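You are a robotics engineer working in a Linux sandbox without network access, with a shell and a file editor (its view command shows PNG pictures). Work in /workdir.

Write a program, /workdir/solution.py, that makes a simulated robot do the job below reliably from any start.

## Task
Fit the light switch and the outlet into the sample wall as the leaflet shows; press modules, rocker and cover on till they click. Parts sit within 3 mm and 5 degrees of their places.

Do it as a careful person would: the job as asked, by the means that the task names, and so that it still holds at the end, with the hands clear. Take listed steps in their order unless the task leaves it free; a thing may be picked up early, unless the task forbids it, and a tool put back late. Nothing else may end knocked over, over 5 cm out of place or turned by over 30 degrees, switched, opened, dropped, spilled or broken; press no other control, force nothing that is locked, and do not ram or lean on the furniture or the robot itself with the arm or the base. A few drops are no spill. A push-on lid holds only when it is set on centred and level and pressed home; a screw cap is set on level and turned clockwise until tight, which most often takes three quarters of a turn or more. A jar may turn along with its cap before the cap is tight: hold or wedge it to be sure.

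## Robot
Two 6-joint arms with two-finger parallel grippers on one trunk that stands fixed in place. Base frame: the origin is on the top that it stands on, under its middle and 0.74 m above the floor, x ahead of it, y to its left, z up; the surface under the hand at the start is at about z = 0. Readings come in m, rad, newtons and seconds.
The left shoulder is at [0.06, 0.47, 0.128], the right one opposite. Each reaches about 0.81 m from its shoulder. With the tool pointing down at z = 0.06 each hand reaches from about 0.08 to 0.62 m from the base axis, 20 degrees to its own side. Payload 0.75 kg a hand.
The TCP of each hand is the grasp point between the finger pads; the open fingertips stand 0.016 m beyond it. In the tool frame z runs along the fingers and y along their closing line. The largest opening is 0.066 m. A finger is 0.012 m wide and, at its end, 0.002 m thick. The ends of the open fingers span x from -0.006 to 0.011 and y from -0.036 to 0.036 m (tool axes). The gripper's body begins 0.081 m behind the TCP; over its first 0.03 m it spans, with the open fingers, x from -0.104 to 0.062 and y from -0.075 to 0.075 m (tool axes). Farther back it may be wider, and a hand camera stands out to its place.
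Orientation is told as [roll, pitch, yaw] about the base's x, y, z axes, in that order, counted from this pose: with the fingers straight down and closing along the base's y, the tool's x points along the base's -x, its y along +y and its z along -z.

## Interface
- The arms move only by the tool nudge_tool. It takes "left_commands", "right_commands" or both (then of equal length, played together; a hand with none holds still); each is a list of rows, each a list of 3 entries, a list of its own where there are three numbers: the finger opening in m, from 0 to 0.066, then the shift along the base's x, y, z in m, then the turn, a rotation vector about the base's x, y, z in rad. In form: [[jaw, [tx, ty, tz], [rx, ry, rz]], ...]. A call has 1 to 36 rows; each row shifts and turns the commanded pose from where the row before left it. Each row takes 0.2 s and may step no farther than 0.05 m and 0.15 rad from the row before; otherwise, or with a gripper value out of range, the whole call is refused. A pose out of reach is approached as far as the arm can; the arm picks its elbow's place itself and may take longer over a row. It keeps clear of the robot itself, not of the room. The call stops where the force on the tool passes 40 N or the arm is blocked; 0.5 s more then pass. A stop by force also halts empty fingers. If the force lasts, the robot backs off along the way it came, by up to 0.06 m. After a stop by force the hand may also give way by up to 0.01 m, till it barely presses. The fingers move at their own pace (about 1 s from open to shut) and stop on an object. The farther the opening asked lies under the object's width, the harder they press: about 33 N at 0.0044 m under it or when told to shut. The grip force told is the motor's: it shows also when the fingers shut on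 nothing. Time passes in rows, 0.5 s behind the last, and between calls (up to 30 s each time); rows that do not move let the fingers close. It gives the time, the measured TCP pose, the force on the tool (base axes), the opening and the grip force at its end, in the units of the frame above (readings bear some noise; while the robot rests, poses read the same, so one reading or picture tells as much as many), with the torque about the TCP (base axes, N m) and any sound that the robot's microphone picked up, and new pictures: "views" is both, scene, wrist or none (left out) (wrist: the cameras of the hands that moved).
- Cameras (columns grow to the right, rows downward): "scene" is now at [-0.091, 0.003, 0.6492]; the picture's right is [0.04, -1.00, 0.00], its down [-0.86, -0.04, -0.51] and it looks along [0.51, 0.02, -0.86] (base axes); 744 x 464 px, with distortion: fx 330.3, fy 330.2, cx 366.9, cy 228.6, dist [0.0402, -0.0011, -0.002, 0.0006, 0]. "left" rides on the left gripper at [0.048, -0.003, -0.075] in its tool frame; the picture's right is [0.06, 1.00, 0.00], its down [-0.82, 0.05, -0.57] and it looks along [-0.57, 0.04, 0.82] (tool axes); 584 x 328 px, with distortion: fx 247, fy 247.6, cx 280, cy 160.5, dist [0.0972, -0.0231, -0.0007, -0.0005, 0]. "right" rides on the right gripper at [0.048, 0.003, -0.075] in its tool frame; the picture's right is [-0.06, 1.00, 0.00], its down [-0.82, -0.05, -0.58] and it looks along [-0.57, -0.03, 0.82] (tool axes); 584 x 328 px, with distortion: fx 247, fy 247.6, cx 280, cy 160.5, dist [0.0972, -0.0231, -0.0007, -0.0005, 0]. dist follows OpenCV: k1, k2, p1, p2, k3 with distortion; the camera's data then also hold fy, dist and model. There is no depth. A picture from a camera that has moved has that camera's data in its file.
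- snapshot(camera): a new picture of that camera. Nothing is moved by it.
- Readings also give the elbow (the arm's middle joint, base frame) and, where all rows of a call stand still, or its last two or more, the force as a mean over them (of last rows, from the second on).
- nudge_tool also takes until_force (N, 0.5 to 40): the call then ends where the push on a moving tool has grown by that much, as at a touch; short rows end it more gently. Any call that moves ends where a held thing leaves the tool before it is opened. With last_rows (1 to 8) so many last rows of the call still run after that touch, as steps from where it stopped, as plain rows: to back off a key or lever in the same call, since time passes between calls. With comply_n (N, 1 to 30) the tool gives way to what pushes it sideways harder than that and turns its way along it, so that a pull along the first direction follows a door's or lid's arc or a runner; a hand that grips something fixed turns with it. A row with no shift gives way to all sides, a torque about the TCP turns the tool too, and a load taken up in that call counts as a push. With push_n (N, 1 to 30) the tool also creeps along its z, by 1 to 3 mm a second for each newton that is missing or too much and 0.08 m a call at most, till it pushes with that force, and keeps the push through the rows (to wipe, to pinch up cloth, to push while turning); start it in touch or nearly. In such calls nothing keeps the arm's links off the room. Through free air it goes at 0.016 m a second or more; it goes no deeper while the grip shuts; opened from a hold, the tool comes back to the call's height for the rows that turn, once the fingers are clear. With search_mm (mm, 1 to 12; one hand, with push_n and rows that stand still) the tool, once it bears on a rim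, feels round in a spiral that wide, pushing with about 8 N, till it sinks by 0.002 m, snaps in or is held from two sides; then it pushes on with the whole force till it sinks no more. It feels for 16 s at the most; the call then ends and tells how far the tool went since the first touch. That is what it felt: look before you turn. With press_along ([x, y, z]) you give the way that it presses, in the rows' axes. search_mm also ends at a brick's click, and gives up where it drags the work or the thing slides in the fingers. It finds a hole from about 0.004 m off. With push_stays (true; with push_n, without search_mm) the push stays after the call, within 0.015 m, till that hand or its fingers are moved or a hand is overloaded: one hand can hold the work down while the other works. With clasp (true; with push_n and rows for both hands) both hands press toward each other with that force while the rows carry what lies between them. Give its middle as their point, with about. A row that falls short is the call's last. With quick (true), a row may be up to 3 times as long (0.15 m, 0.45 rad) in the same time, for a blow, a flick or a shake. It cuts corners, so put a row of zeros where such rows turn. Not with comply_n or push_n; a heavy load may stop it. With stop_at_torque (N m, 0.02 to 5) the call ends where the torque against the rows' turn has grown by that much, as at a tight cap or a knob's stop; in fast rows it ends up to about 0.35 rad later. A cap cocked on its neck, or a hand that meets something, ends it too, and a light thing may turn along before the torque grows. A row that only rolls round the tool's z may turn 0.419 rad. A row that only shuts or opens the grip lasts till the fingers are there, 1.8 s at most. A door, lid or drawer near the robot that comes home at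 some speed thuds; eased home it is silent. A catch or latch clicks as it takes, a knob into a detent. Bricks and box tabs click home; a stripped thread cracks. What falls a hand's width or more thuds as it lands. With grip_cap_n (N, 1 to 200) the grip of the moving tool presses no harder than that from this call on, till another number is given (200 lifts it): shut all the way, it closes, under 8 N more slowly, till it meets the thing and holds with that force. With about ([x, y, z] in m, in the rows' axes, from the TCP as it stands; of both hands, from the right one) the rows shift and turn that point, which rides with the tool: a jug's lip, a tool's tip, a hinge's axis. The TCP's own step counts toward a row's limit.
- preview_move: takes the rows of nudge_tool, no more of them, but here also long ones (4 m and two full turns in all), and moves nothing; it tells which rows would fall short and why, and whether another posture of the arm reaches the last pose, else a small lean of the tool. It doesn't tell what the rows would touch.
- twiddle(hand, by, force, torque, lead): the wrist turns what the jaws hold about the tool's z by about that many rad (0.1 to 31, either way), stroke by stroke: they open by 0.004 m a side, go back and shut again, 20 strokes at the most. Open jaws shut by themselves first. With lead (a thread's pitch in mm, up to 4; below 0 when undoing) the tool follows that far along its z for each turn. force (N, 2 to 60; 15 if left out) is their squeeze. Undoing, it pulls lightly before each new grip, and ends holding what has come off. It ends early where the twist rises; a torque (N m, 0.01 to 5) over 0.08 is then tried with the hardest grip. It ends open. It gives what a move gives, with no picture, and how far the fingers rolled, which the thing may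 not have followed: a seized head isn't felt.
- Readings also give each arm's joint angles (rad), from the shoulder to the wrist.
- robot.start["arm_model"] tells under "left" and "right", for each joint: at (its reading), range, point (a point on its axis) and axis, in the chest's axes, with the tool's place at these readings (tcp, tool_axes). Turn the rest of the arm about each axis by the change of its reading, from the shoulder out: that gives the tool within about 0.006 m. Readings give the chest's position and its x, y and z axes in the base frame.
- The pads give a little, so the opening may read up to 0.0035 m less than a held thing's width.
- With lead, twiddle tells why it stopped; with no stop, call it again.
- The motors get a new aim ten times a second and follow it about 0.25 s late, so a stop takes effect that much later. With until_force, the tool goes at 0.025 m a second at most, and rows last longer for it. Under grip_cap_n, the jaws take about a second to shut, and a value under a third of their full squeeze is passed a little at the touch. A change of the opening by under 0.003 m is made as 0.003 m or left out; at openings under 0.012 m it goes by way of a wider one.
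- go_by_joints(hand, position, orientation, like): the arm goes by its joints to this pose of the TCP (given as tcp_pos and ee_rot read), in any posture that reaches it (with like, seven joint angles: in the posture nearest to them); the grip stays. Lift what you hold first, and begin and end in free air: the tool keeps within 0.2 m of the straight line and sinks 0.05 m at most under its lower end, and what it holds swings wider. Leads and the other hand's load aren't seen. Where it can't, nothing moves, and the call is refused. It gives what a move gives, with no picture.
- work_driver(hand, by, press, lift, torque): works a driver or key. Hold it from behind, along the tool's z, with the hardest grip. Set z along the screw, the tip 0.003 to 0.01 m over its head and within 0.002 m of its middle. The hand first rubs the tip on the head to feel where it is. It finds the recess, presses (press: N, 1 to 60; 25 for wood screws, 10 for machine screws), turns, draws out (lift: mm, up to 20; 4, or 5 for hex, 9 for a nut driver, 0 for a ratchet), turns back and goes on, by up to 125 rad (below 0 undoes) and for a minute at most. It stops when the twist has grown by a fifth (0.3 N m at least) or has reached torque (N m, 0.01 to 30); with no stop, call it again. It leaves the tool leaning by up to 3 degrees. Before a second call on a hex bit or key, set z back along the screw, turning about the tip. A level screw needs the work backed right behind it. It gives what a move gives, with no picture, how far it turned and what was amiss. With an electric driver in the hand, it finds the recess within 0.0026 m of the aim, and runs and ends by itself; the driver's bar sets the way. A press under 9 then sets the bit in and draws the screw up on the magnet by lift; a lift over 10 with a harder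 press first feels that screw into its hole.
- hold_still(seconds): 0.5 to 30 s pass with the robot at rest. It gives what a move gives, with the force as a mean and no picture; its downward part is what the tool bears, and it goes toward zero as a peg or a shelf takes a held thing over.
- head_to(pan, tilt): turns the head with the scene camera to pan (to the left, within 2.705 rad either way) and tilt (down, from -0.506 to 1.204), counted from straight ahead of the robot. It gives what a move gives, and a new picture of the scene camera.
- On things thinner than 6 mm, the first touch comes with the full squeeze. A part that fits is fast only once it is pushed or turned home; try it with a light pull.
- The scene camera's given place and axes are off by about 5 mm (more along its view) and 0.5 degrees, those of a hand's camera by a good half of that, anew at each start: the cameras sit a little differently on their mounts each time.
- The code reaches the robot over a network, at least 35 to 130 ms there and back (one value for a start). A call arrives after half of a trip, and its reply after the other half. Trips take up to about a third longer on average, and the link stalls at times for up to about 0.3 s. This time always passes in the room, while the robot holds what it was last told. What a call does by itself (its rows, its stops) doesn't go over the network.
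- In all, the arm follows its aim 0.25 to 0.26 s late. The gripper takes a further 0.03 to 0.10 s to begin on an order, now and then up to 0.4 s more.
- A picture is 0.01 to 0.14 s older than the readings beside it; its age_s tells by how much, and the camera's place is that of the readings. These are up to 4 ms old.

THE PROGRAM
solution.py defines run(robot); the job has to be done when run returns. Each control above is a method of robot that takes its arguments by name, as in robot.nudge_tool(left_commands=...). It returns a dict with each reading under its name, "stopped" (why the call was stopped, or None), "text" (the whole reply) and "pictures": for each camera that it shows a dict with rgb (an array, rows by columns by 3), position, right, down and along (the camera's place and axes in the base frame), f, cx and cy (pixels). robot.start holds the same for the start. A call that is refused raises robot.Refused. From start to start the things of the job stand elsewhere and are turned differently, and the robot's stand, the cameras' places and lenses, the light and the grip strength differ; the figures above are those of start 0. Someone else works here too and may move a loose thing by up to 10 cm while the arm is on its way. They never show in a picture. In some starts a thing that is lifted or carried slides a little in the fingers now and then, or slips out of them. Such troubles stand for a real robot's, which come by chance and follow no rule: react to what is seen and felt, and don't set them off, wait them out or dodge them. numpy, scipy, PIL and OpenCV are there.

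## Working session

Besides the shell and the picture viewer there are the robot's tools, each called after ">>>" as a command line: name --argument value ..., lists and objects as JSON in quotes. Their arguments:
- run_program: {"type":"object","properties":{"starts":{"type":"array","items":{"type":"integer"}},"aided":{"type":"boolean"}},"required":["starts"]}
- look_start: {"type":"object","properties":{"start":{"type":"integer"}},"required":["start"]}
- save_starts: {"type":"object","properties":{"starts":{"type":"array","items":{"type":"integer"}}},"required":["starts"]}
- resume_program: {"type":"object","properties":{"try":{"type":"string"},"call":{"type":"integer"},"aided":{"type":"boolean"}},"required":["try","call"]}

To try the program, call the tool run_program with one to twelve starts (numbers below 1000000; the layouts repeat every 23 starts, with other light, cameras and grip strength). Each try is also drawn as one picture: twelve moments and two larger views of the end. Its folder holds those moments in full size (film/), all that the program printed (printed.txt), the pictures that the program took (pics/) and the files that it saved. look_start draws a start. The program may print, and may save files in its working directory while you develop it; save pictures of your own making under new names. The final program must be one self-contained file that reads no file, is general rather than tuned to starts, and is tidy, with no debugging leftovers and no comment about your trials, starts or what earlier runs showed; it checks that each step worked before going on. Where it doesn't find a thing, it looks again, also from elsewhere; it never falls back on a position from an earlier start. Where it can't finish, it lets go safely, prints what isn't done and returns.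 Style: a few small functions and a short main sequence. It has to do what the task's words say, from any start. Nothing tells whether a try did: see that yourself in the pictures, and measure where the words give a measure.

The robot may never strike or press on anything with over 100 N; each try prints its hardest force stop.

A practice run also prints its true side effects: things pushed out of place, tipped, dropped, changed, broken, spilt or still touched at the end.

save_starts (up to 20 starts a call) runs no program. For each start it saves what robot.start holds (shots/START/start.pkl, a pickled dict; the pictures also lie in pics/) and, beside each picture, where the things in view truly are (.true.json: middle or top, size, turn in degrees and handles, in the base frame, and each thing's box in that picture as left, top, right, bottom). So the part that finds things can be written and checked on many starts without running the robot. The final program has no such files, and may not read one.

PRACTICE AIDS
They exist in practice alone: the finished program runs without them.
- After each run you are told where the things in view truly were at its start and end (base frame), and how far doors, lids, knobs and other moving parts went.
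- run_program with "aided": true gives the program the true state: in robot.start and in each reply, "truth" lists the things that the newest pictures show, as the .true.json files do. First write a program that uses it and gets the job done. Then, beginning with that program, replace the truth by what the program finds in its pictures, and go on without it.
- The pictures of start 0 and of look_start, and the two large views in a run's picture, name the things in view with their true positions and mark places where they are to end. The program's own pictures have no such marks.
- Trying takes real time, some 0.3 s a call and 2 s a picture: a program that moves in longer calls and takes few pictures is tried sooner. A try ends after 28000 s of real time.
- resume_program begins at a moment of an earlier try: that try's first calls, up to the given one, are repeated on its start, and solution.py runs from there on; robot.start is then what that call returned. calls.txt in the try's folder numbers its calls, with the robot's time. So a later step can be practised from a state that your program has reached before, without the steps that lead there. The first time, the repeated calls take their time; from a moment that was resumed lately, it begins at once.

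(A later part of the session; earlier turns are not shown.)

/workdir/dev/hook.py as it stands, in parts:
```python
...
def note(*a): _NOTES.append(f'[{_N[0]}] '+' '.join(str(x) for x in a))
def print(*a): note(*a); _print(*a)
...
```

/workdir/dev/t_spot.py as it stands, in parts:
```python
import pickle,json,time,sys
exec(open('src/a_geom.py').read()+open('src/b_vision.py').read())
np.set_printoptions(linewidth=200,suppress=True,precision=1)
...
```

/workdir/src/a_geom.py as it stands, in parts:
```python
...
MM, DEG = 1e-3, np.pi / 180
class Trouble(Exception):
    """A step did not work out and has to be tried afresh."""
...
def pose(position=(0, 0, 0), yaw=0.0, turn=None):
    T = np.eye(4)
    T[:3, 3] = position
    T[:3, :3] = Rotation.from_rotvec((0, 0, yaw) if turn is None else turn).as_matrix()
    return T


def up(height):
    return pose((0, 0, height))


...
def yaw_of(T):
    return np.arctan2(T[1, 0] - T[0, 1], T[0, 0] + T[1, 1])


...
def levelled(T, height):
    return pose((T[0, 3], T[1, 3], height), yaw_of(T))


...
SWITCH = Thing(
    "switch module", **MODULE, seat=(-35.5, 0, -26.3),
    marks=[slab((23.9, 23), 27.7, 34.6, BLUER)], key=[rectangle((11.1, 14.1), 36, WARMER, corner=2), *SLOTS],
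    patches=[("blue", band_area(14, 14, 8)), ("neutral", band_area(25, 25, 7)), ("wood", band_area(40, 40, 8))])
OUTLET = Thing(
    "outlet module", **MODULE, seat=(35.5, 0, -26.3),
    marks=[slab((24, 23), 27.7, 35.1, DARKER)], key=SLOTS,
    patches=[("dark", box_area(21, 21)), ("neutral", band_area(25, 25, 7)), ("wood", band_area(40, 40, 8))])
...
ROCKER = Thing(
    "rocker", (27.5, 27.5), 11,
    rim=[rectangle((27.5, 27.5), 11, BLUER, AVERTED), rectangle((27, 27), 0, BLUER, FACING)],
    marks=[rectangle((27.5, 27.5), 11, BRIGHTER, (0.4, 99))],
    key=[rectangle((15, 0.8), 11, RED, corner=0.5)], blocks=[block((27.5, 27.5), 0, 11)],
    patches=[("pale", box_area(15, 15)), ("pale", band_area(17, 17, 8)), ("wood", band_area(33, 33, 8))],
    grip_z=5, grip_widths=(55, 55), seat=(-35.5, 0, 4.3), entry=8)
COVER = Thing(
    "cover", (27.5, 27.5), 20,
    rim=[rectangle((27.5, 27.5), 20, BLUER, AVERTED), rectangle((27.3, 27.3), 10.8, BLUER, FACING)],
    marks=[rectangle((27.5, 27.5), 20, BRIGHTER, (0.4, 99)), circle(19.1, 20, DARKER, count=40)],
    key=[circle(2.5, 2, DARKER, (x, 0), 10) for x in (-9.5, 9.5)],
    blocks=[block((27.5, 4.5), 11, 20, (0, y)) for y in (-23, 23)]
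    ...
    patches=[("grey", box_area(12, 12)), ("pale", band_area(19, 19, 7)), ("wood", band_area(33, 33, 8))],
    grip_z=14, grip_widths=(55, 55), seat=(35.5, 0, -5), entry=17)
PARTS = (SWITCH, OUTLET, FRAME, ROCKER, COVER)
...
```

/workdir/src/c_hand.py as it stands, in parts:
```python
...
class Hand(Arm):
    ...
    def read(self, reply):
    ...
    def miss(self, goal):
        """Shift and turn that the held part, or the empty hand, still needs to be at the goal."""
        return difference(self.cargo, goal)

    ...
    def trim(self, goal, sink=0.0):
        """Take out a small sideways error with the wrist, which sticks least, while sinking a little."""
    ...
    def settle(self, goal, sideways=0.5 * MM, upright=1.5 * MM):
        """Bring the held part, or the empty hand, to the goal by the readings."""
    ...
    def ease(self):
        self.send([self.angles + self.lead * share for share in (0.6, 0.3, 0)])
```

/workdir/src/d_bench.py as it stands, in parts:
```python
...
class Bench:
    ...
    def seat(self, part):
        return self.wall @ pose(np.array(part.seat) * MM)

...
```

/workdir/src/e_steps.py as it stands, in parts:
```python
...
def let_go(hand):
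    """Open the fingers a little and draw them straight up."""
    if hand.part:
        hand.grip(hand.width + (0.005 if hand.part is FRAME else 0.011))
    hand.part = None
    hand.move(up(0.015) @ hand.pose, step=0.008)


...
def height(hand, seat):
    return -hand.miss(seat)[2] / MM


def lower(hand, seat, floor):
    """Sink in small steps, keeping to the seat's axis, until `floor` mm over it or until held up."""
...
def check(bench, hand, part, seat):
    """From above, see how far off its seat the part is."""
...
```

```bash
cd /workdir && cat src/d_bench.py src/e_steps.py
```

```text
# ---------------------------------------------------------------- the table

REACH = 0.585           # greatest stretch at which an arm still works well
TRAVEL = 0.11           # height of the empty fingertips on their way
CARRY = 0.08            # height of a part's foot on its way
QUARTER = np.pi / 2


def gap(points, T, half):
    """Level distance of points from a box's footprint; below 0 inside it."""
    return (abs(apply(inv(T), points)[..., :2]) - np.array(half) * MM).max(-1)


def footprint(T, back, front, side):
    """Points that fill a level rectangle, given in mm about the pose T."""
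    x, y = np.meshgrid(np.linspace(-back, front, 9), np.linspace(-side, side, 17))
    return apply(T, np.c_[x.ravel(), y.ravel(), 0 * x.ravel()] * MM)


class Bench:
    """The robot's hands, and what is known of the things on the table."""

    def __init__(self, robot):
        self.robot = robot
        self.hands = [Hand(robot, side) for side in ("left", "right")]
        self.wall = None        # pose of the wall's top
        self.loose = {}         # where the loose parts were last seen
        self.fitted = []
        self.clutter = None     # where the table is neither bare nor taken by a known thing

    def seat(self, part):
        return self.wall @ pose(np.array(part.seat) * MM)

    def park(self, hand):
        rest = pose((0.3, 0.85 * hand.shoulder[1], 0.24))
        if norm(hand.miss(rest)[:3]) > 0.04:
            hand.move(levelled(hand.pose, max(hand.pose[2, 3], TRAVEL)), rest)

    def survey(self, pan=0.0, tilt=1.1):
        """Look at the whole table with the arms out of the way."""
        for hand in self.hands:
            self.park(hand)
        view = View(self.robot.head_to(pan=pan, tilt=tilt)["pictures"]["scene"])
        if self.wall is None:
            score, guess = spot(view, WALL, WALL_HEIGHT)
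            if score < 0.3:
                raise Trouble("the wall is not in sight")
            self.wall = levelled(track(view, WALL, guess, (8, 8, 1, 0.3, 0.3, 3)).pose, WALL_HEIGHT)
        beside_wall = gap(TABLE, self.wall, WALL.half)
        found = {part: spot(view, part, allowed=beside_wall > 0.015) for part in PARTS if part not in self.fitted}
        self.loose = {part: T for part, (score, T) in found.items() if score > 0.4}
        note("survey", self.wall[:3, 3] * 1e3, [(p.name[:6], round(float(s), 2), T[:2, 3] * 1e3) for p, (s, T) in found.items()]) #D
        self.clutter = (colour_maps(view, 0)["wood"] < 0.5) & (beside_wall > 0.05)
        for part, T in self.loose.items():
            self.clutter &= gap(TABLE, T, part.half) > 0.035

    def clutter_at(self, points):
        cells = np.clip((points - TABLE[0, 0])[:, :2] / CELL, 0, np.array(TABLE.shape[1::-1]) - 1).astype(int)
        return self.clutter[cells[:, 1], cells[:, 0]].mean()

    def clearance(self, T, opening, part):
        """Level gap between the fingers at pose T and the wall or the other parts."""
        gaps = []
        for thing, place in [(WALL, self.wall), *self.loose.items()]:
            depth = (place[2, 3] - T[2, 3]) / MM + thing.top
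            if thing is not part and depth > -3:
                fingers = footprint(T, 5 + 0.2 * depth, 5 + 0.35 * depth, opening / MM / 2 + 2 + 0.45 * depth)
                gaps.append(gap(fingers, place, thing.half).min())
        return min(gaps, default=1.0)

    def grasp(self, hand, part, T):
        """The best of the hand's poses on a part that lies at T, and the opening for it."""
        options = []
        for quarter in range(4):
            width = part.grip_widths[quarter % 2] * MM
            grasp, opening = pose((0, 0, part.grip_z * MM), quarter * QUARTER), min(width + 0.014, OPEN)
            twist = abs(hand.twist(T @ grasp))
            if width and twist < 160 * DEG:
                tight = max(0.012 - self.clearance(T @ grasp, opening, part), 0)
                body = footprint(T @ grasp, 85, 115, 85)
                cost = 200 * tight + 10 * self.clutter_at(body) + 0.2 * twist + 0.25 * (quarter % 2)
                options.append((cost, grasp, opening))
        return min(options, key=lambda option: option[0])[1:]

    def stretch(self, hand, part, T):
        """How far the arm must stretch to carry a part over the place T."""
        return hand.stretch((*T[:2, 3], CARRY + part.grip_z * MM))

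    def relay_place(self, part):
        """A bare place on the table that both hands reach."""
        def cost(T):
            area = footprint(T, part.half[0] + 15, part.half[0] + 15, part.half[1] + 15)
            room = min(gap(area, place, thing.half).min()
                       for thing, place in [(WALL, self.wall), *self.loose.items()] if thing is not part)
            stretch = max(self.stretch(hand, part, T) for hand in self.hands)
            body = footprint(T, 110, 110, 110)
            return (100 * max(0.02 - room, 0) + 200 * max(stretch - REACH + 0.01, 0) + stretch
                    + 10 * self.clutter_at(area) + 5 * self.clutter_at(body))

        return min((pose((x, y, 0), yaw_of(self.wall)) for x in np.arange(0.12, 0.36, 0.01)
                    for y in np.arange(-0.12, 0.121, 0.01)), key=cost)

# ---------------------------------------------------------------- picking

def see_loose(hand, part, guess, span):
    """Where the part lies on the table in the hand's newest picture."""
    fit = track(hand.view, part, guess, (6, 6, 5, 1.5, 1.5, 5), span)
    note("  see", part.name, round(fit.share, 2), difference(guess, fit.pose) * U) #D
    if fit.share < 0.65 or tilt_of(fit.pose) > 7 * DEG:
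        raise Trouble(f"the {part.name} is not where it was seen")
    hand.correct(fit.pose, levelled(fit.pose, 0))
    return levelled(fit.pose, 0)


def tell_direction(hand, part, T):
    """The pose T, turned by a quarter if the part's marks lie across it."""
    if not part.key:
        return T
    count = sum(map(len, part.key))
    fits = [track(hand.view, part, T @ pose(yaw=turn)) for turn in (0, QUARTER)]
    shares = [fit.found[-count:].sum() / max(fit.seen[-count:].sum(), 8) for fit in fits]
    note("  key", np.array(shares)) #D
    if abs(shares[0] - shares[1]) < 0.3:
        raise Trouble(f"the marks on the {part.name} are not clear")
    return T @ pose(yaw=QUARTER * np.argmax(shares))


def inspect(bench, hand, part):
    """Take a close look at a loose part."""
    T = bench.loose[part]
    grasp = bench.grasp(hand, part, T)[0]
    above = levelled(T @ grasp @ pose((-0.01, 0, 0)), part.top * MM + 0.07)
    hand.opening = OPEN
    hand.move(levelled(hand.pose, max(hand.pose[2, 3], TRAVEL)), levelled(above, TRAVEL), above, look=True)
    bench.loose[part] = tell_direction(hand, part, see_loose(hand, part, T, span=26))


def see_held(hand, doubt, on_wood):
    """Where the part sits in the fingers in the newest picture."""
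    fit = track(hand.view, hand.part, hand.cargo, doubt, span=6, on_wood=on_wood)
    note("  held", round(fit.share, 2), difference(hand.held, inv(hand.pose) @ fit.pose) * U, (inv(hand.pose) @ fit.pose)[:3, 3] * 1e3) #D
    if fit.share < 0.5:
        raise Trouble(f"the {hand.part.name} is not seen in the fingers")
    hand.held = inv(hand.pose) @ fit.pose


def pick(bench, hand, part):
    inspect(bench, hand, part)
    T = bench.loose[part]
    grasp, hand.opening = bench.grasp(hand, part, T)
    over = up((part.top - part.grip_z + 9) * MM)
    hand.move(levelled(T @ grasp, hand.pose[2, 3]), over @ T @ grasp, look=True)
    T = see_loose(hand, part, T, span=10)
    hand.settle(over @ T @ grasp, 1 * MM, 4 * MM)
    hand.move(up(0.002) @ T @ grasp, step=0.005, look=True)
    T = bench.loose[part] = see_loose(hand, part, T, span=4)
    hand.settle(T @ grasp, 1.5 * MM, 1.2 * MM)
    hand.grip(0)
    width = part.grip_widths[round(yaw_of(grasp) / QUARTER) % 2] * MM
    note("  width", hand.width, width) #D
    if abs(hand.width + 0.001 - width) > 0.003:
        raise Trouble(f"the fingers missed the {part.name}")
    offset = (inv(hand.pose) @ T)[:3, 3] * (1, 0, 1)
    hand.part, hand.held = part, pose(offset, -yaw_of(grasp))
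    hand.move(up(0.02) @ hand.pose, step=0.01, look=True)
    see_held(hand, (2, 1, 2, 2, 2, 2), on_wood=True)


def let_go(hand):
    """Open the fingers a little and draw them straight up."""
    if hand.part:
        hand.grip(hand.width + (0.005 if hand.part is FRAME else 0.011))
    hand.part = None
    hand.move(up(0.015) @ hand.pose, step=0.008)


def nearest_turn(hand, T):
    """Of a place and the same turned by half, the one that is easier for the wrist."""
    return min((T, T @ pose(yaw=np.pi)), key=lambda S: abs(hand.twist(S @ inv(hand.held))))


def put_down(bench, hand, place):
    part, place = hand.part, nearest_turn(hand, place)
    hand.carry(levelled(hand.cargo, CARRY), up(CARRY) @ place, up(0.015) @ place)
    hand.carry(up(-0.002) @ place, step=0.005)
    let_go(hand)
    bench.loose[part] = place


def fetch(bench, part):
    """Get the part into a hand that reaches its seat, by way of the other hand if need be."""
    def stretch(hand, *places):
        return max(bench.stretch(hand, part, T) for T in places)

    hand = min(bench.hands, key=lambda h: stretch(h, bench.loose[part], bench.seat(part)))
    relay = stretch(hand, bench.loose[part], bench.seat(part)) > REACH
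    if relay:
        hand = min(bench.hands, key=lambda h: stretch(h, bench.loose[part]))
    note("fetch", part.name, hand.side, relay, round(stretch(hand, bench.loose[part]), 3), round(stretch(hand, bench.seat(part)), 3), hand.reply["clock"]) #D
    bench.park(next(h for h in bench.hands if h is not hand))
    pick(bench, hand, part)
    if relay:
        put_down(bench, hand, bench.relay_place(part))
        bench.park(hand)
        hand = next(h for h in bench.hands if h is not hand)
        pick(bench, hand, part)
    return hand


# ---------------------------------------------------------------- fitting

def see_wall(bench, hand, span=6, cover=None):
    """Learn from the newest picture where the hand truly is over the wall."""
    cover = (hand.part, hand.cargo) if hand.part else cover
    doubt = (8, 8, 6, 2.5, 2.5, 4) if span > 6 else (2, 2, 2, 0.7, 0.7, 1)
    fit = track(hand.view, wall_with(bench.fitted), bench.wall, doubt, span, cover)
    note("  wall", round(fit.share, 2), fit.seen.sum(), difference(bench.wall, fit.pose) * U, fit.spread * U) #D
    if fit.share < 0.5:
        raise Trouble("the wall is not seen from the hand")
    hand.correct(fit.pose, bench.wall)
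    hand.wall_error = hand.error


def meet_wall(bench, hand):
    """Look at the wall with the empty hand, so that it finds its way there with a part."""
    side = np.sign(hand.shoulder[1])
    hand.move(bench.wall @ pose((-0.1 * side, 0, 0.075), np.pi * (side < 0)), look=True)
    see_wall(bench, hand, span=26)
    bench.park(hand)


def line_up(bench, hand):
    """Hold the part just over its opening; gives the seat, turned the way the part is held."""
    part = hand.part
    seat = nearest_turn(hand, bench.seat(part))
    hand.carry(levelled(hand.cargo, CARRY))
    hand.error = hand.wall_error
    hand.carry(levelled(seat, CARRY), look=True)
    see_held(hand, (1, 0.5, 1, 1.5, 1.5, 1), on_wood=False)
    see_wall(bench, hand, span=12)
    goal = up((part.entry + 4) * MM) @ seat
    hand.carry(up(0.002) @ goal, step=0.006)
    for _ in range(3):
        hand.settle(goal, upright=2.5 * MM)
        hand.look()
        see_wall(bench, hand)
        if norm(hand.miss(goal)[:2]) < 1.2 * MM:
            break
    return seat


def height(hand, seat):
    return -hand.miss(seat)[2] / MM


def lower(hand, seat, floor):
    """Sink in small steps, keeping to the seat's axis, until `floor` mm over it or until held up."""
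    stalls = 0
    while height(hand, seat) > floor and stalls < 4:
        before = height(hand, seat)
        hand.trim(seat, sink=2 * MM)
        stalls = stalls + 1 if before - height(hand, seat) < 0.5 else 0
        note("    lower", hand.miss(seat) * U, hand.reply[hand.side + "_force"]) #D
    return height(hand, seat) <= floor


def check(bench, hand, part, seat):
    """From above, see how far off its seat the part is."""
    hand.opening = OPEN
    hand.move(levelled(hand.pose, WALL_HEIGHT + 0.05), look=True)
    see_wall(bench, hand, span=8, cover=(part, seat))
    fit = track(hand.view, part, seat, span=6, on_wood=False)
    note("  check", part.name, round(fit.share, 2), difference(seat, fit.pose) * U, fit.spread * U) #D
    return fit


def fit_part(bench, part):
    hand = fetch(bench, part)
    seat = line_up(bench, hand)
    hand.clicked = False
    if not lower(hand, seat, part.entry - 4):
        raise Trouble("not in")
    if part in (SWITCH, OUTLET):
        hand.carry(up(0.002) @ seat, step=0.005)
        note("    down", hand.miss(seat) * U) #D
        lower(hand, seat, 0)
        for force in (10, 15, 20, 25, 30, 35):
            hand.press(force)
        hand.ease()
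    else:
        lower(hand, seat, 0)
    let_go(hand)
    check(bench, hand, part, seat)
    if part in (ROCKER, COVER):
        hand.opening = 0.03 if part is ROCKER else 0.044
        top = levelled(pose(seat[:3, 3], yaw_of(hand.pose)), seat[2, 3] + part.top * MM)
        hand.settle(up(0.008) @ top, 1 * MM, 3 * MM)
        lower(hand, top, -5)
        for force in (10, 15, 20, 25, 30, 35):
            hand.press(force)
        hand.ease()
        let_go(hand)
        check(bench, hand, part, seat)
    bench.fitted.append(part)
    del bench.loose[part]
    note("FITTED", part.name, hand.clicked) #D


def run(robot):
    bench = Bench(robot)
    for hand in bench.hands:
        hand.calibrate(robot.start["pictures"][hand.side])
    bench.survey()
    for hand in bench.hands:
        meet_wall(bench, hand)
    for part in PARTS:
        for attempt in range(3):
            try:
                fit_part(bench, part)
                break
            except Trouble as trouble:
                print("TROUBLE", trouble)
                if any(hand.part for hand in bench.hands):
                    return
                bench.survey()
    for hand in bench.hands:
        bench.park(hand)
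```

```bash
cd /workdir && ls && ls dev && cat dev/build.sh dev/hook.py dev/show.py && ls -d */ && ls runs 2>/dev/null | tail
```

```text
__pycache__
dev
pics
runs
shots
solution.py
src
start0
__pycache__
a.png
an1.py
an2.py
b.png
build.sh
c_cover.png
c_frame.png
c_rocker.png
c_switch.png
c_wall.png
cal.py
cal2.py
calf.py
col.py
common.py
crop.py
exp1.py
exp2.py
exp3.py
hook.py
kin.py
lib.py
m0.png
m1.png
m2.png
m3.png
mont.py
mt.py
show.py
showlog.py
t1.py
t_spot.py
text.png
vis0.py
vis1.py
walls.pkl
#!/bin/bash
# build.sh [experiment]  -> solution.py with dev logging ; build.sh final -> clean
cd /workdir
if [ "$1" = final ]; then cat src/[a-z]_*.py | grep -v '#D$' > solution.py; else cat src/[a-z]_*.py $1 dev/hook.py > solution.py; fi
python3 -m py_compile solution.py

# ---- development logging
import pickle as _pk, time as _t
np.set_printoptions(linewidth=200,suppress=True,precision=2)
U=np.repeat([1/MM,1/DEG],3)
_LOG=[]; _VIEWS={}; _track=track; _vinit=View.__init__; _N=[0]; _NOTES=[]; _print=print
def note(*a): _NOTES.append(f'[{_N[0]}] '+' '.join(str(x) for x in a))
def print(*a): note(*a); _print(*a)
def _init(self,picture,camera=None):
    _vinit(self,picture,camera); self.picture=picture; _N[0]+=1; self.n=_N[0]
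View.__init__=_init
def track(view,thing,guess,doubt=(4,4,4,2,2,3),span=0,cover=None,on_wood=True):
    f=_track(view,thing,guess,doubt,span,cover,on_wood)
    _VIEWS[view.n]=view.picture
    _LOG.append(dict(n=view.n,cam=view.pose.copy(),blind=np.packbits(view.blind),thing=thing.name,edges=thing.edges(on_wood),blocks=thing.blocks,guess=guess,pose=f.pose,seen=f.seen,found=f.found,spread=f.spread,doubt=doubt,span=span,on_wood=on_wood,cover=cover and (cover[0].name,cover[1])))
    return f
_run=run
def run(robot):
    _NOTES.clear(); _LOG.clear(); _VIEWS.clear(); _N[0]=0; t=_t.time(); c=_t.process_time()
    try: _run(robot)
    finally:
        note('real',round(_t.time()-t),'cpu',round(_t.process_time()-c))
        _pk.dump((_LOG,_VIEWS),open('log.pkl','wb')); open('notes.txt','w').write('\n'.join(_NOTES)+'\n')
# show.py run [view numbers | a:b] -> dev/a.png
from common import *
L,V=load(sys.argv[1]); ns=sorted({e['n'] for e in L})
if len(sys.argv)==2:
    for n in ns: print(n,[(e['thing'][:6],round(float(e['found'].sum()/max(e['seen'].sum(),30)),2)) for e in L if e['n']==n])
    sys.exit()
sel=[]
for a in sys.argv[2:]:
    if ':' in a: lo,hi=map(int,a.split(':')); sel+=[n for n in ns if lo<=n<=hi]
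    else: sel.append(int(a))
ims=[]
for n in sel:
    es=[e for e in L if e['n']==n]; last={}
    for e in es:
        if e['thing'] not in last or e['found'].sum()>=last[e['thing']]['found'].sum()*0.9: last[e['thing']]=e
    v=view_of(es[-1],V); fits=[(e['edges'],v.pose@inv(e['cam'])@e['pose'],e['seen'],e['found']) for e in last.values()]
    sc=float(os.environ.get('SC',1.5))
    im=draw(v,V[n],[] if os.environ.get('RAW') else fits,sc,blind=not os.environ.get('RAW')); cv2.putText(im,str(n),(4,16),0,.6,(0,255,255),1); ims.append(im)
cv2.imwrite('dev/a.png',grid(ims,int(os.environ.get('COLS',2))))
__pycache__/
dev/
pics/
runs/
shots/
src/
start0/
006_start8
007_start0
007_start8
008_start0
009_start8
010_start8
011_start0
011_start6
011_start8
012_start8
```

```bash
cd /workdir && ls runs/012_start8 runs/012_start8/film && tail -60 runs/012_start8/notes.txt && cat dev/common.py
```

```text
runs/012_start8:
calls.txt
film
film.png
log.pkl
notes.txt
pics
printed.txt
solution.py

runs/012_start8/film:
00_0s.png
01_14s.png
02_36s.png
03_48s.png
04_64s.png
05_84s.png
06_101s.png
07_120s.png
08_146s.png
09_162s.png
10_195s.png
11_224s.png
[19]     press 20 21.0 [7.0, 12.8, 22.2] [300.5   26.77  26.79] [-0.86 -1.75  0.  ] False
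[19]   !! right snap None 120.5
[19]     press 25 21.0 [3.6, 6.9, 20.7] [300.73  27.06  26.08] [-0.63 -1.86  0.  ] True
[20]   wall 0.82 424 [ 0.22  0.04 -0.48 -0.03 -0.16  0.09] [0.12 0.06 0.11 0.11 0.06 0.06]
[20]   check outlet module 0.76 [-0.03 -0.34  0.05 -0.57  0.18 -0.21] [0.11 0.09 0.2  0.44 0.5  0.18]
[20] FITTED outlet module True
[20] fetch frame left False 0.289 0.504 83.8
[21]   see frame 0.95 [-0.22 -0.87 -1.01  0.24  0.19 -1.86]
[22]   see frame 0.88 [ 0.59 -0.22  0.12  0.12 -0.41  0.35]
[22]     settle 2 [-0.75  0.34 -0.66 -0.24 -0.39 -0.21]
[23]   see frame 0.83 [0.28 0.32 0.04 0.08 0.05 0.17]
[23]     settle 1 [-0.42 -0.12  0.62 -0.02  0.24 -0.04]
[23]   width 0.014 0.015
[24]   held 0.89 [ 0.11 -0.02 -0.02  0.02 -0.01 -0.08] [ 0.36 -0.02 -3.71]
[25]   held 0.88 [ 0.05  0.01  0.07  0.01 -0.3   0.04] [ 0.42 -0.01 -3.64]
[25]   wall 0.68 149 [-0.9  -0.37  0.18  0.12  0.26  0.05] [0.08 0.15 0.08 0.32 0.07 0.21]
[25]     settle 6 [ 0.37 -0.04  3.09 -0.33 -0.   -0.16]
[26]   wall 0.6 100 [ 0.16 -0.24  0.26  0.05  0.22  0.21] [0.13 0.26 0.17 0.28 0.08 0.49]
[26]     lower [ 0.44 -0.03 -6.94 -0.05  0.28  0.16] [4.1, -7.5, 1.1]
[26]     lower [ 0.52  0.12 -4.94  0.12  0.33  0.21] [2.8, -6.9, 1.5]
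[26]     lower [ 0.03  0.16 -2.21  0.24  0.62  0.22] [3.8, -7.1, 2.2]
[26]     lower [-0.01  0.21 -0.3   0.41  0.73  0.22] [3.0, -6.6, 8.5]
[26]     lower [ 0.07  0.22 -0.3   0.41  0.79  0.16] [2.4, -4.3, 9.2]
[26]     lower [ 0.07  0.22 -0.3   0.41  0.79  0.05] [2.3, -5.3, 10.8]
[26]     lower [ 0.03  0.31 -0.29  0.65  0.91 -0.07] [2.5, -5.7, 12.0]
[26]     lower [-0.01  0.36 -0.18  0.82  1.02 -0.06] [0.3, -1.6, 13.0]
[27]   wall 0.67 240 [-0.07  0.33 -0.27  0.05  0.01 -0.39] [0.1  0.1  0.1  0.13 0.08 0.13]
[27]   check frame 0.74 [-0.04  0.24  0.56  0.09 -0.16 -0.12] [0.06 0.04 0.09 0.17 0.12 0.06]
[27] FITTED frame False
[27] fetch rocker right True 0.39 0.639 129.8
[28]   see rocker 1.0 [-4.88  2.44  0.72  0.37  0.7  -1.53]
[28]   key [1. 0.]
[29]   see rocker 0.98 [ 0.15 -0.24 -0.43  0.42  0.8   0.44]
[29]     settle 5 [ 0.71  0.5   2.19  0.06 -0.37 -0.02]
[30]   see rocker 0.95 [-0.31 -0.17 -0.11  0.14  0.09  0.01]
[30]     settle 3 [ 0.22  0.37  0.29  0.03  0.03 -0.01]
[30]   width 0.0542 0.055
[31]   held 0.93 [-0.07  0.08  0.47 -0.13  0.22  0.06] [ 0.08  0.08 -5.13]
[32]   see rocker 1.0 [ 3.67  1.12  1.29 -0.16 -0.96 -0.49]
[32]   key [1. 0.]
[33]   see rocker 0.89 [ 1.02 -1.19  0.2   0.24 -1.08  0.16]
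[33]     settle 4 [-0.22  0.9   1.01 -0.02  0.39  0.11]
[34]   see rocker 0.84 [ 0.39 -0.28  0.08  0.04 -0.31 -0.03]
[34]     settle 1 [ 0.89  0.08  0.96 -0.1  -0.15  0.08]
[34]   width 0.0544 0.055
[35]   held 0.91 [ 0.08 -0.17 -0.33 -0.15 -0.28  0.2 ] [ 1.18 -0.17 -3.07]
[36]   held 0.89 [-0.18  0.03  0.13  0.02  0.45  0.06] [ 1.   -0.14 -2.94]
[36]   wall 0.91 158 [ 0.24 -0.29  0.36 -0.38  0.13 -0.25] [0.13 0.05 0.1  0.14 0.15 0.07]
[36]     settle 3 [ 0.1   0.   -0.66  0.44 -0.13 -0.04]
[37]   wall 0.94 158 [-0.15 -0.41 -0.13  0.02 -0.05  0.23] [0.11 0.05 0.08 0.1  0.12 0.06]
[37]     lower [-0.04  0.26 -9.1   0.6  -0.39 -0.39] [0.8, -0.6, 3.0]
[37]     lower [ 1.05  0.46 -7.03  0.6  -0.68 -0.4 ] [-0.6, 0.2, 5.7]
[37]     lower [ 1.06  0.79 -6.63  0.75 -0.69  0.  ] [1.2, -2.8, 9.6]
[37]     lower [ 0.33  0.97 -5.8   0.74 -0.29  0.24] [0.3, -2.5, 5.5]
[37]     lower [ 0.2   0.96 -5.59  0.69 -0.17  0.13] [0.1, -3.7, 14.6]
[37]     lower [ 0.24  0.92 -5.48  0.58 -0.    0.13] [-0.9, -1.0, 13.3]
[37]     lower [ 0.17  0.88 -5.46  0.46  0.23  0.13] [-0.4, -3.8, 17.2]
[37]     lower [ 0.04  0.9  -5.33  0.47  0.63 -0.14] [-1.9, -0.4, 15.0]
[37] TROUBLE not in
[37] real 156 cpu 8
import sys,pickle,glob,types,os,json
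import numpy as np, cv2
_src=''.join(open(f).read() for f in sorted(glob.glob('/workdir/src/[a-z]_*.py')))
exec(compile(_src,'sol','exec'))
np.set_printoptions(linewidth=200,suppress=True,precision=2)
U=np.repeat([1/MM,1/DEG],3)
NAMES={t.name:t for t in (WALL,*PARTS)}
def load(run):
    d=glob.glob(f'/workdir/runs/{run}*')[0]
    return pickle.load(open(d+'/log.pkl','rb'))
def view_of(e,V):
    v=View(V[e['n']],e['cam'].copy()); v.blind=np.unpackbits(e['blind'])[:v.blind.size].reshape(v.blind.shape); return v
def draw(v,pic,fits,sc=2,blind=True):
    im=cv2.resize(pic['rgb'].astype(np.uint8)[...,::-1],None,fx=sc,fy=sc,interpolation=cv2.INTER_CUBIC)
    if blind:
        c,_=cv2.findContours(cv2.resize(v.blind,None,fx=sc,fy=sc,interpolation=cv2.INTER_NEAREST),cv2.RETR_LIST,cv2.CHAIN_APPROX_SIMPLE); cv2.drawContours(im,c,-1,(255,128,0),1)
    for edges,T,seen,found in fits:
        uv=(v.pixels(T,edges[:,:3])+.5)*sc-.5
        for i,u in enumerate(uv):
            if i<len(seen) and seen[i]: cv2.circle(im,tuple(np.round(u*4).astype(int)),4,(0,255,0) if found[i] else (0,0,255),-1,cv2.LINE_AA,2)
    return im
def grid(ims,cols):
    H=max(i.shape[0] for i in ims);W=max(i.shape[1] for i in ims)
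    ims=[np.pad(i,((0,H-i.shape[0]),(0,W-i.shape[1]),(0,0))) for i in ims]
    while len(ims)%cols: ims.append(ims[0]*0)
    return np.vstack([np.hstack(ims[j:j+cols]) for j in range(0,len(ims),cols)])
def rectify(v,T,z,half=45,res=0.1):
    g=np.arange(-half,half,res)*MM; X,Y=np.meshgrid(g,-g)
    return v.colours(v.pixels(T,np.stack([X,Y,X*0+z*MM],-1))).clip(0,255).astype(np.uint8)[...,::-1]
def bundle(model,d,views,Ts,blocks=(),rounds=3):
    from scipy.optimize import least_squares
    keys=list(d)
    for it in range(rounds):
        E=model(d); fits=[fit_edges(v,E,T,(10,10,10,5,5,5),blocks) for v,T in zip(views,Ts)]; Ts=[f.pose for f in fits]; M=[]
        for v,f in zip(views,fits):
            q,n,ok=match_edges(v,f.pose,E[f.seen],4 if it==0 else 2.5); M.append((np.flatnonzero(f.seen)[ok],q[ok],n[ok]))
        mv=lambda T,x:T@pose(x[:3]*1e-3,turn=x[3:6]*1e-2)
        def res(x):
            E=model(dict(zip(keys,x)))
            return np.concatenate([((v.pixels(mv(T,x[len(keys)+6*k:]),E[i,:3])-q)*n).sum(1) for k,(v,T,(i,q,n)) in enumerate(zip(views,Ts,M))]+[(x[:len(keys)]-list(d.values()))*0.05])
        s=least_squares(res,np.r_[list(d.values()),np.zeros(6*len(views))],loss='cauchy',f_scale=0.3); d=dict(zip(keys,s.x))
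        Ts=[mv(T,s.x[len(keys)+6*k:]) for k,T in enumerate(Ts)]
    print({k:round(float(v),2) for k,v in d.items()},np.median(abs(s.fun)),[round(f.share,2) for f in fits])
    return d,Ts,fits
def rect_n(half,z,contrast,shows=0,at=(0,0),corner=3.,n=12):
    (w,h),(x,y),c=half,at,corner
    return np.vstack([line((x+x0,y+y0,z),(x+x1,y+y1,z),contrast,shows,np.hypot(x1-x0,y1-y0)/(n+.01)) for x0,y0,x1,y1 in [(c-w,-h,w-c,-h),(w,c-h,w,h-c),(w-c,h,c-w,h),(-w,h-c,-w,c-h)]])
```

```bash
cd /workdir && cat shots/8/pics/*scene.true.json | head -120; tail -30 runs/012_start8/calls.txt
```

```text
{"time_s": 0.0, "things": [{"name": "double frame", "centre": [0.216, 0.288, 0.005], "size": [0.152, 0.081, 0.01], "yaw": 93.0, "tilt": 0, "foot_top_z": [0.0, 0.011], "box": [236, 247, 303, 280]}, {"name": "switch module", "centre": [0.434, 0.293, 0.018], "size": [0.07, 0.07, 0.036], "yaw": 51.0, "tilt": 0, "foot_top_z": [0.0, 0.036], "box": [273, 182, 306, 208]}, {"name": "outlet module", "centre": [0.335, -0.198, 0.018], "size": [0.07, 0.07, 0.036], "yaw": -173.0, "tilt": 0, "foot_top_z": [0.0, 0.036], "box": [446, 228, 477, 252]}, {"name": "switch rocker", "centre": [0.099, -0.134, 0.005], "size": [0.055, 0.055, 0.01], "yaw": 28.0, "tilt": 0, "foot_top_z": [0.0, 0.011], "box": [420, 313, 454, 347]}, {"name": "outlet cover", "centre": [0.204, -0.326, 0.01], "size": [0.055, 0.055, 0.02], "yaw": -110.0, "tilt": 0, "foot_top_z": [0.0, 0.02], "box": [504, 279, 534, 310]}, {"name": "switch and outlet leaflet", "centre": [0.553, -0.02, 0.133], "size": [0.42, 0.193, 0.265], "yaw": -82.0, "tilt": 0, "foot_top_z": [0.0, 0.265], "box": [325, 88, 489, 204]}]}131 186.4 s nudge_tool
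132 187.9 s nudge_tool
133 189.1 s nudge_tool
134 190.4 s nudge_tool
135 195.0 s nudge_tool
136 199.4 s nudge_tool
137 201.2 s nudge_tool
138 202.3 s nudge_tool
139 203.0 s nudge_tool
140 203.8 s nudge_tool
141 204.6 s nudge_tool
142 206.1 s nudge_tool
143 207.0 s nudge_tool
144 208.7 s nudge_tool
145 210.3 s nudge_tool
146 211.5 s nudge_tool
147 213.6 s nudge_tool
148 214.9 s nudge_tool
149 215.9 s nudge_tool
150 216.7 s nudge_tool
151 217.4 s nudge_tool
152 218.2 s nudge_tool
153 219.0 s nudge_tool
154 219.8 s nudge_tool
155 220.5 s nudge_tool
156 221.3 s nudge_tool
157 222.0 s nudge_tool
158 222.8 s nudge_tool
159 223.6 s nudge_tool
160 224.3 s nudge_tool
```

View /workdir/runs/012_start8/film.png

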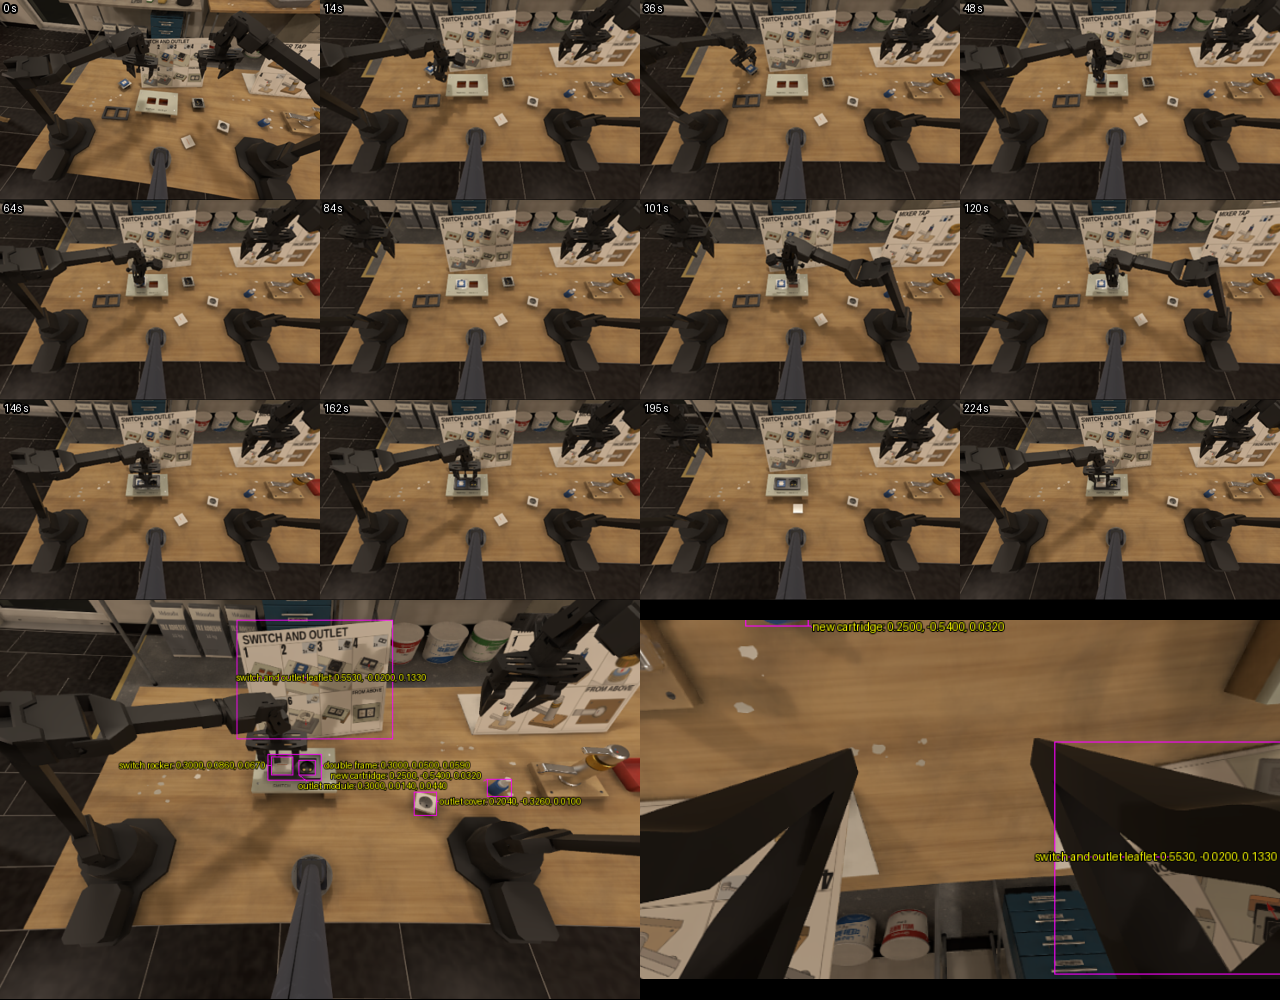

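```bash
cd /workdir && ls runs/012_start8/pics | tail -5; python3 dev/show.py 012 27 35 36 37; cat runs/012_start8/notes.txt | head -70
```

```text
173_left.png
175_left.json
175_left.png
181_left.json
181_left.png
[3] survey [300.43  61.35  52.5 ] [('switch', 0.9, array([435., 305.])), ('outlet', 1.0, array([ 335., -185.])), ('frame', 0.99, array([215. , 297.5])), ('rocker', 1.0, array([ 100. , -122.5])), ('cover', 0.99, array([ 207.5, -315. ]))]
[4]   wall 0.91 440 [ -0.25 -10.51   4.33  -0.94   1.47   2.02] [0.12 0.07 0.13 0.13 0.07 0.05]
[5]   wall 0.85 440 [ 6.06 -4.9   1.16  0.6  -2.22 -3.95] [0.11 0.08 0.12 0.14 0.07 0.05]
[5] fetch switch module left False 0.454 0.485 19.0
[6]   see switch module 1.0 [-0.74 -4.24 -0.08 -0.21 -0.12 -2.61]
[6]   key [1. 0.]
[7]   see switch module 0.97 [ 0.93  0.19 -0.45 -0.03 -0.03  0.17]
[7]     settle 2 [-0.13  0.37  1.78 -0.05 -0.2   0.07]
[8]   see switch module 0.96 [-0.11 -0.28  0.28 -0.15  0.37  0.14]
[8]     settle 1 [ 0.7   0.25  0.73 -0.01 -0.05 -0.08]
[8]   width 0.0452 0.046
[9]   held 0.99 [0.05 0.07 0.06 0.15 0.11 0.22] [  0.68   0.07 -27.72]
[10]   held 0.85 [ 0.83 -0.31 -0.81 -0.47 -0.66 -0.13] [  1.51  -0.24 -28.52]
[10]   wall 0.97 111 [-0.05  0.5   0.92  0.06  0.1  -0.29] [0.41 0.14 0.19 0.23 0.15 0.12]
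[10]     settle 8 [ 1.52 -1.42 -0.44 -0.48 -0.04  0.06]
[11]   wall 1.0 155 [ 0.09 -0.46 -0.7   0.04 -0.08  0.32] [0.19 0.1  0.12 0.17 0.07 0.09]
[11]     settle 8 [ 0.23  0.37 -1.29  0.04 -0.   -0.18]
[12]   wall 1.0 147 [ 0.11 -0.08  0.04  0.07  0.06 -0.06] [0.18 0.1  0.12 0.18 0.07 0.1 ]
[12]     lower [  0.08   0.85 -29.99   0.33   0.17   0.16] [1.6, -2.7, 2.8]
[12]     lower [  0.18  -0.13 -28.7    0.21   0.17   0.22] [1.8, -3.1, 2.3]
[12]     lower [ -0.3   -0.02 -27.2    0.1    0.29   0.04] [-0.1, -0.2, 2.9]
[12]     lower [ -0.2    0.07 -26.1    0.21   0.29   0.05] [0.6, -0.5, 2.6]
[12]     lower [ -0.4    0.17 -24.3    0.21   0.29   0.05] [1.6, -1.5, 2.7]
[12]     lower [ -0.25  -0.33 -21.7    0.21   0.34   0.05] [0.7, -1.1, 1.7]
[12]     down [ 0.15  0.   -1.39  0.39  0.23 -0.18]
[12]     lower [ 0.15  0.39 -0.78  0.51  0.23 -0.18] [2.8, -5.2, 12.0]
[12]     lower [-0.14  0.62 -0.67  0.67  0.46  0.06] [0.8, -3.0, 12.9]
[12]     lower [-0.15  0.71 -0.57  0.79  0.34  0.06] [2.2, -5.6, 15.2]
[12]     lower [-0.24  0.79 -0.56  0.9   0.46 -0.05] [-0.4, -2.5, 15.5]
[12]   !! left snap None 74.6
[12]     lower [-0.35  0.7  -0.16  0.9   0.35 -0.05] [0.0, -3.1, 17.1]
[13]   wall 0.98 266 [-0.25  0.22  0.29  0.03  0.15 -0.06] [0.14 0.08 0.13 0.13 0.07 0.06]
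[13]   check switch module 0.85 [ 0.09  0.23  0.37  0.08 -0.16 -0.08] [0.09 0.08 0.23 0.39 0.3  0.18]
[13] FITTED switch module True
[13] fetch outlet module right False 0.442 0.585 27.9
[14]   see outlet module 1.0 [ 2.55 -1.84  1.22  0.1  -0.69  1.19]
[14]   key [1.   0.08]
[15]   see outlet module 0.92 [ 0.17  0.25  0.27 -0.13  0.81  0.16]
[15]     settle 2 [ 0.5   0.29  1.3   0.25 -0.33  0.19]
[16]   see outlet module 0.95 [-0.02 -0.15 -0.13  0.09  0.09  0.09]
[16]     settle 1 [ 0.24  0.32 -0.31 -0.12  0.04 -0.24]
[16]   width 0.0452 0.046
[17]   held 0.97 [-0.05 -0.16  0.03 -0.24  0.07  0.12] [  0.19  -0.16 -28.08]
[18]   held 0.91 [ 0.37  0.03 -0.38  0.07 -0.15  0.05] [  0.57  -0.13 -28.46]
[18]   wall 0.83 228 [-1.02  0.78  0.48  0.27 -0.02 -0.17] [0.12 0.11 0.13 0.19 0.08 0.09]
[18]     settle 2 [0.39 0.08 1.32 0.18 0.08 0.03]
[19]   wall 0.81 331 [-0.12  0.32  0.64  0.08  0.09  0.  ] [0.11 0.07 0.12 0.15 0.06 0.07]
[19]     lower [  0.33   0.4  -28.49   0.26   0.23  -0.02] [2.6, 5.7, -2.5]
[19]     lower [  1.01  -1.19 -25.85  -0.38   0.22  -0.23] [7.3, 15.7, 0.0]
[19]     lower [  0.44   0.74 -23.07  -0.08   0.35   0.1 ] [6.9, 14.7, 2.4]
[19]     lower [  0.36   0.4  -21.37  -0.15   0.57  -0.12] [6.0, 12.5, 0.6]
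[19]     down [ 0.33  0.27 -9.35 -0.44  0.45 -0.28]
[19]     lower [ 0.11 -0.2  -2.43 -0.78  0.34 -0.27] [3.8, 5.9, -0.2]
[19]     lower [ 0.13 -0.3  -1.31 -1.06  0.46  0.03] [8.4, 16.7, 6.2]
[19]     lower [ 0.22 -0.42 -1.4  -1.34  0.46  0.04] [5.1, 12.4, 6.4]
[19]     lower [ 0.22 -0.42 -1.3  -1.34  0.46  0.04] [6.9, 15.0, 10.9]
[19]     lower [ 0.18 -0.5  -1.29 -1.57  0.52  0.05] [6.7, 13.6, 10.5]
[19]     lower [ 0.09 -0.64 -0.99 -1.63  0.63  0.05] [5.9, 14.3, 13.1]
[19]     press 20 17.0 [5.2, 9.8, 16.6] [300.5   26.76  26.88] [-0.86 -1.86  0.  ] False
[19]     press 20 21.0 [7.0, 12.8, 22.2] [300.5   26.77  26.79] [-0.86 -1.75  0.  ] False
[19]   !! right snap None 120.5
[19]     press 25 21.0 [3.6, 6.9, 20.7] [300.73  27.06  26.08] [-0.63 -1.86  0.  ] True
[20]   wall 0.82 424 [ 0.22  0.04 -0.48 -0.03 -0.16  0.09] [0.12 0.06 0.11 0.11 0.06 0.06]
[20]   check outlet module 0.76 [-0.03 -0.34  0.05 -0.57  0.18 -0.21] [0.11 0.09 0.2  0.44 0.5  0.18]
[20] FITTED outlet module True
[20] fetch frame left False 0.289 0.504 83.8
[21]   see frame 0.95 [-0.22 -0.87 -1.01  0.24  0.19 -1.86]
[22]   see frame 0.88 [ 0.59 -0.22  0.12  0.12 -0.41  0.35]
[22]     settle 2 [-0.75  0.34 -0.66 -0.24 -0.39 -0.21]
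[23]   see frame 0.83 [0.28 0.32 0.04 0.08 0.05 0.17]
```

View /workdir/dev/a.png

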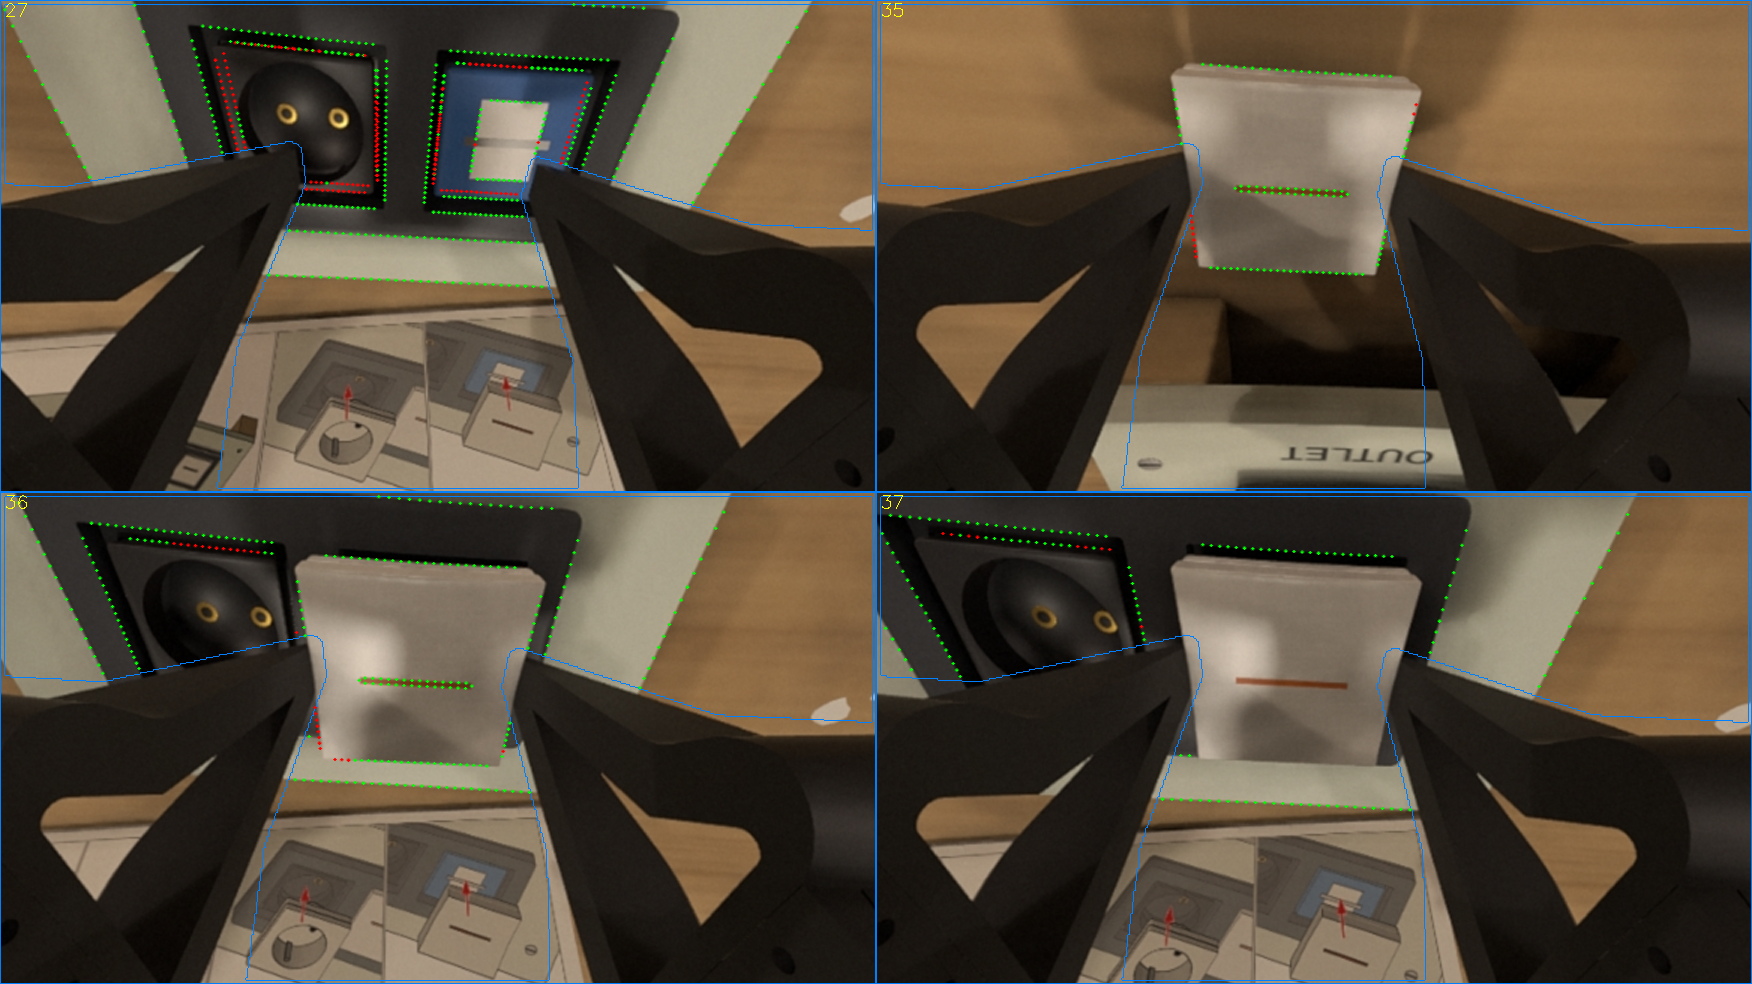

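```bash
cd /workdir && python3 -c "
import cv2
im=cv2.imread('start0/pics/000_scene.png'); print(im.shape)
"; ls dev/*.png; ls pics
```

```text
(464, 744, 3)
dev/a.png
dev/b.png
dev/c_cover.png
dev/c_frame.png
dev/c_rocker.png
dev/c_switch.png
dev/c_wall.png
dev/m0.png
dev/m1.png
dev/m2.png
dev/m3.png
dev/text.png
```

```bash
cd /workdir && python3 - <<'E'
import re
p='src/a_geom.py'; s=open(p).read()
s=s.replace("grip_z=5, grip_widths=(55, 55), seat=(-35.5, 0, 4.3), entry=8)","grip_z=6.5, grip_widths=(55, 55), seat=(-35.5, 0, 4.3), entry=8)")
s=s.replace("grip_z=14, grip_widths=(55, 55)","grip_z=15.5, grip_widths=(55, 55)")
open(p,'w').write(s)
p='src/e_steps.py'; s=open(p).read()
s=s.replace('''    stalls = 0
    while height(hand, seat) > floor and stalls < 4:
        before = height(hand, seat)
        hand.trim(seat, sink=2 * MM)
        stalls = stalls + 1 if before - height(hand, seat) < 0.5 else 0
        note("    lower", hand.miss(seat) * U, hand.reply[hand.side + "_force"]) #D
''','''    stalls, free = 0, hand.load
    while height(hand, seat) > floor and stalls < (2 if hand.load > free + 6 else 4):
        before = height(hand, seat)
        hand.trim(seat, sink=2 * MM)
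        stalls = stalls + 1 if before - height(hand, seat) < 0.5 else 0
        note("    lower", hand.miss(seat) * U, hand.reply[hand.side + "_force"]) #D
''')
s=s.replace('''    if not lower(hand, seat, part.entry - 4):
        raise Trouble("not in")
''','''    if not lower(hand, seat, part.entry - (4 if part in (SWITCH, OUTLET) else 1.5)):
        raise Trouble("not in")
''')
s=s.replace('''    else:
        lower(hand, seat, 0)
    let_go(hand)
    check(bench, hand, part, seat)
    if part in (ROCKER, COVER):
        hand.opening = 0.03 if part is ROCKER else 0.044
        top = levelled(pose(seat[:3, 3], yaw_of(hand.pose)), seat[2, 3] + part.top * MM)
        hand.settle(up(0.008) @ top, 1 * MM, 3 * MM)
''','''    else:
        lower(hand, seat, 0)
        hand.ease()
    let_go(hand)
    check(bench, hand, part, seat)
    if part in (ROCKER, COVER):
        hand.opening = 0.02 if part is ROCKER else 0.044
        top = levelled(pose(seat[:3, 3], yaw_of(hand.pose)), seat[2, 3] + part.top * MM)
        hand.settle(up(0.012) @ top, 1 * MM, 3 * MM)
''')
open(p,'w').write(s)
E
dev/build.sh
```

```text
(no output)
```

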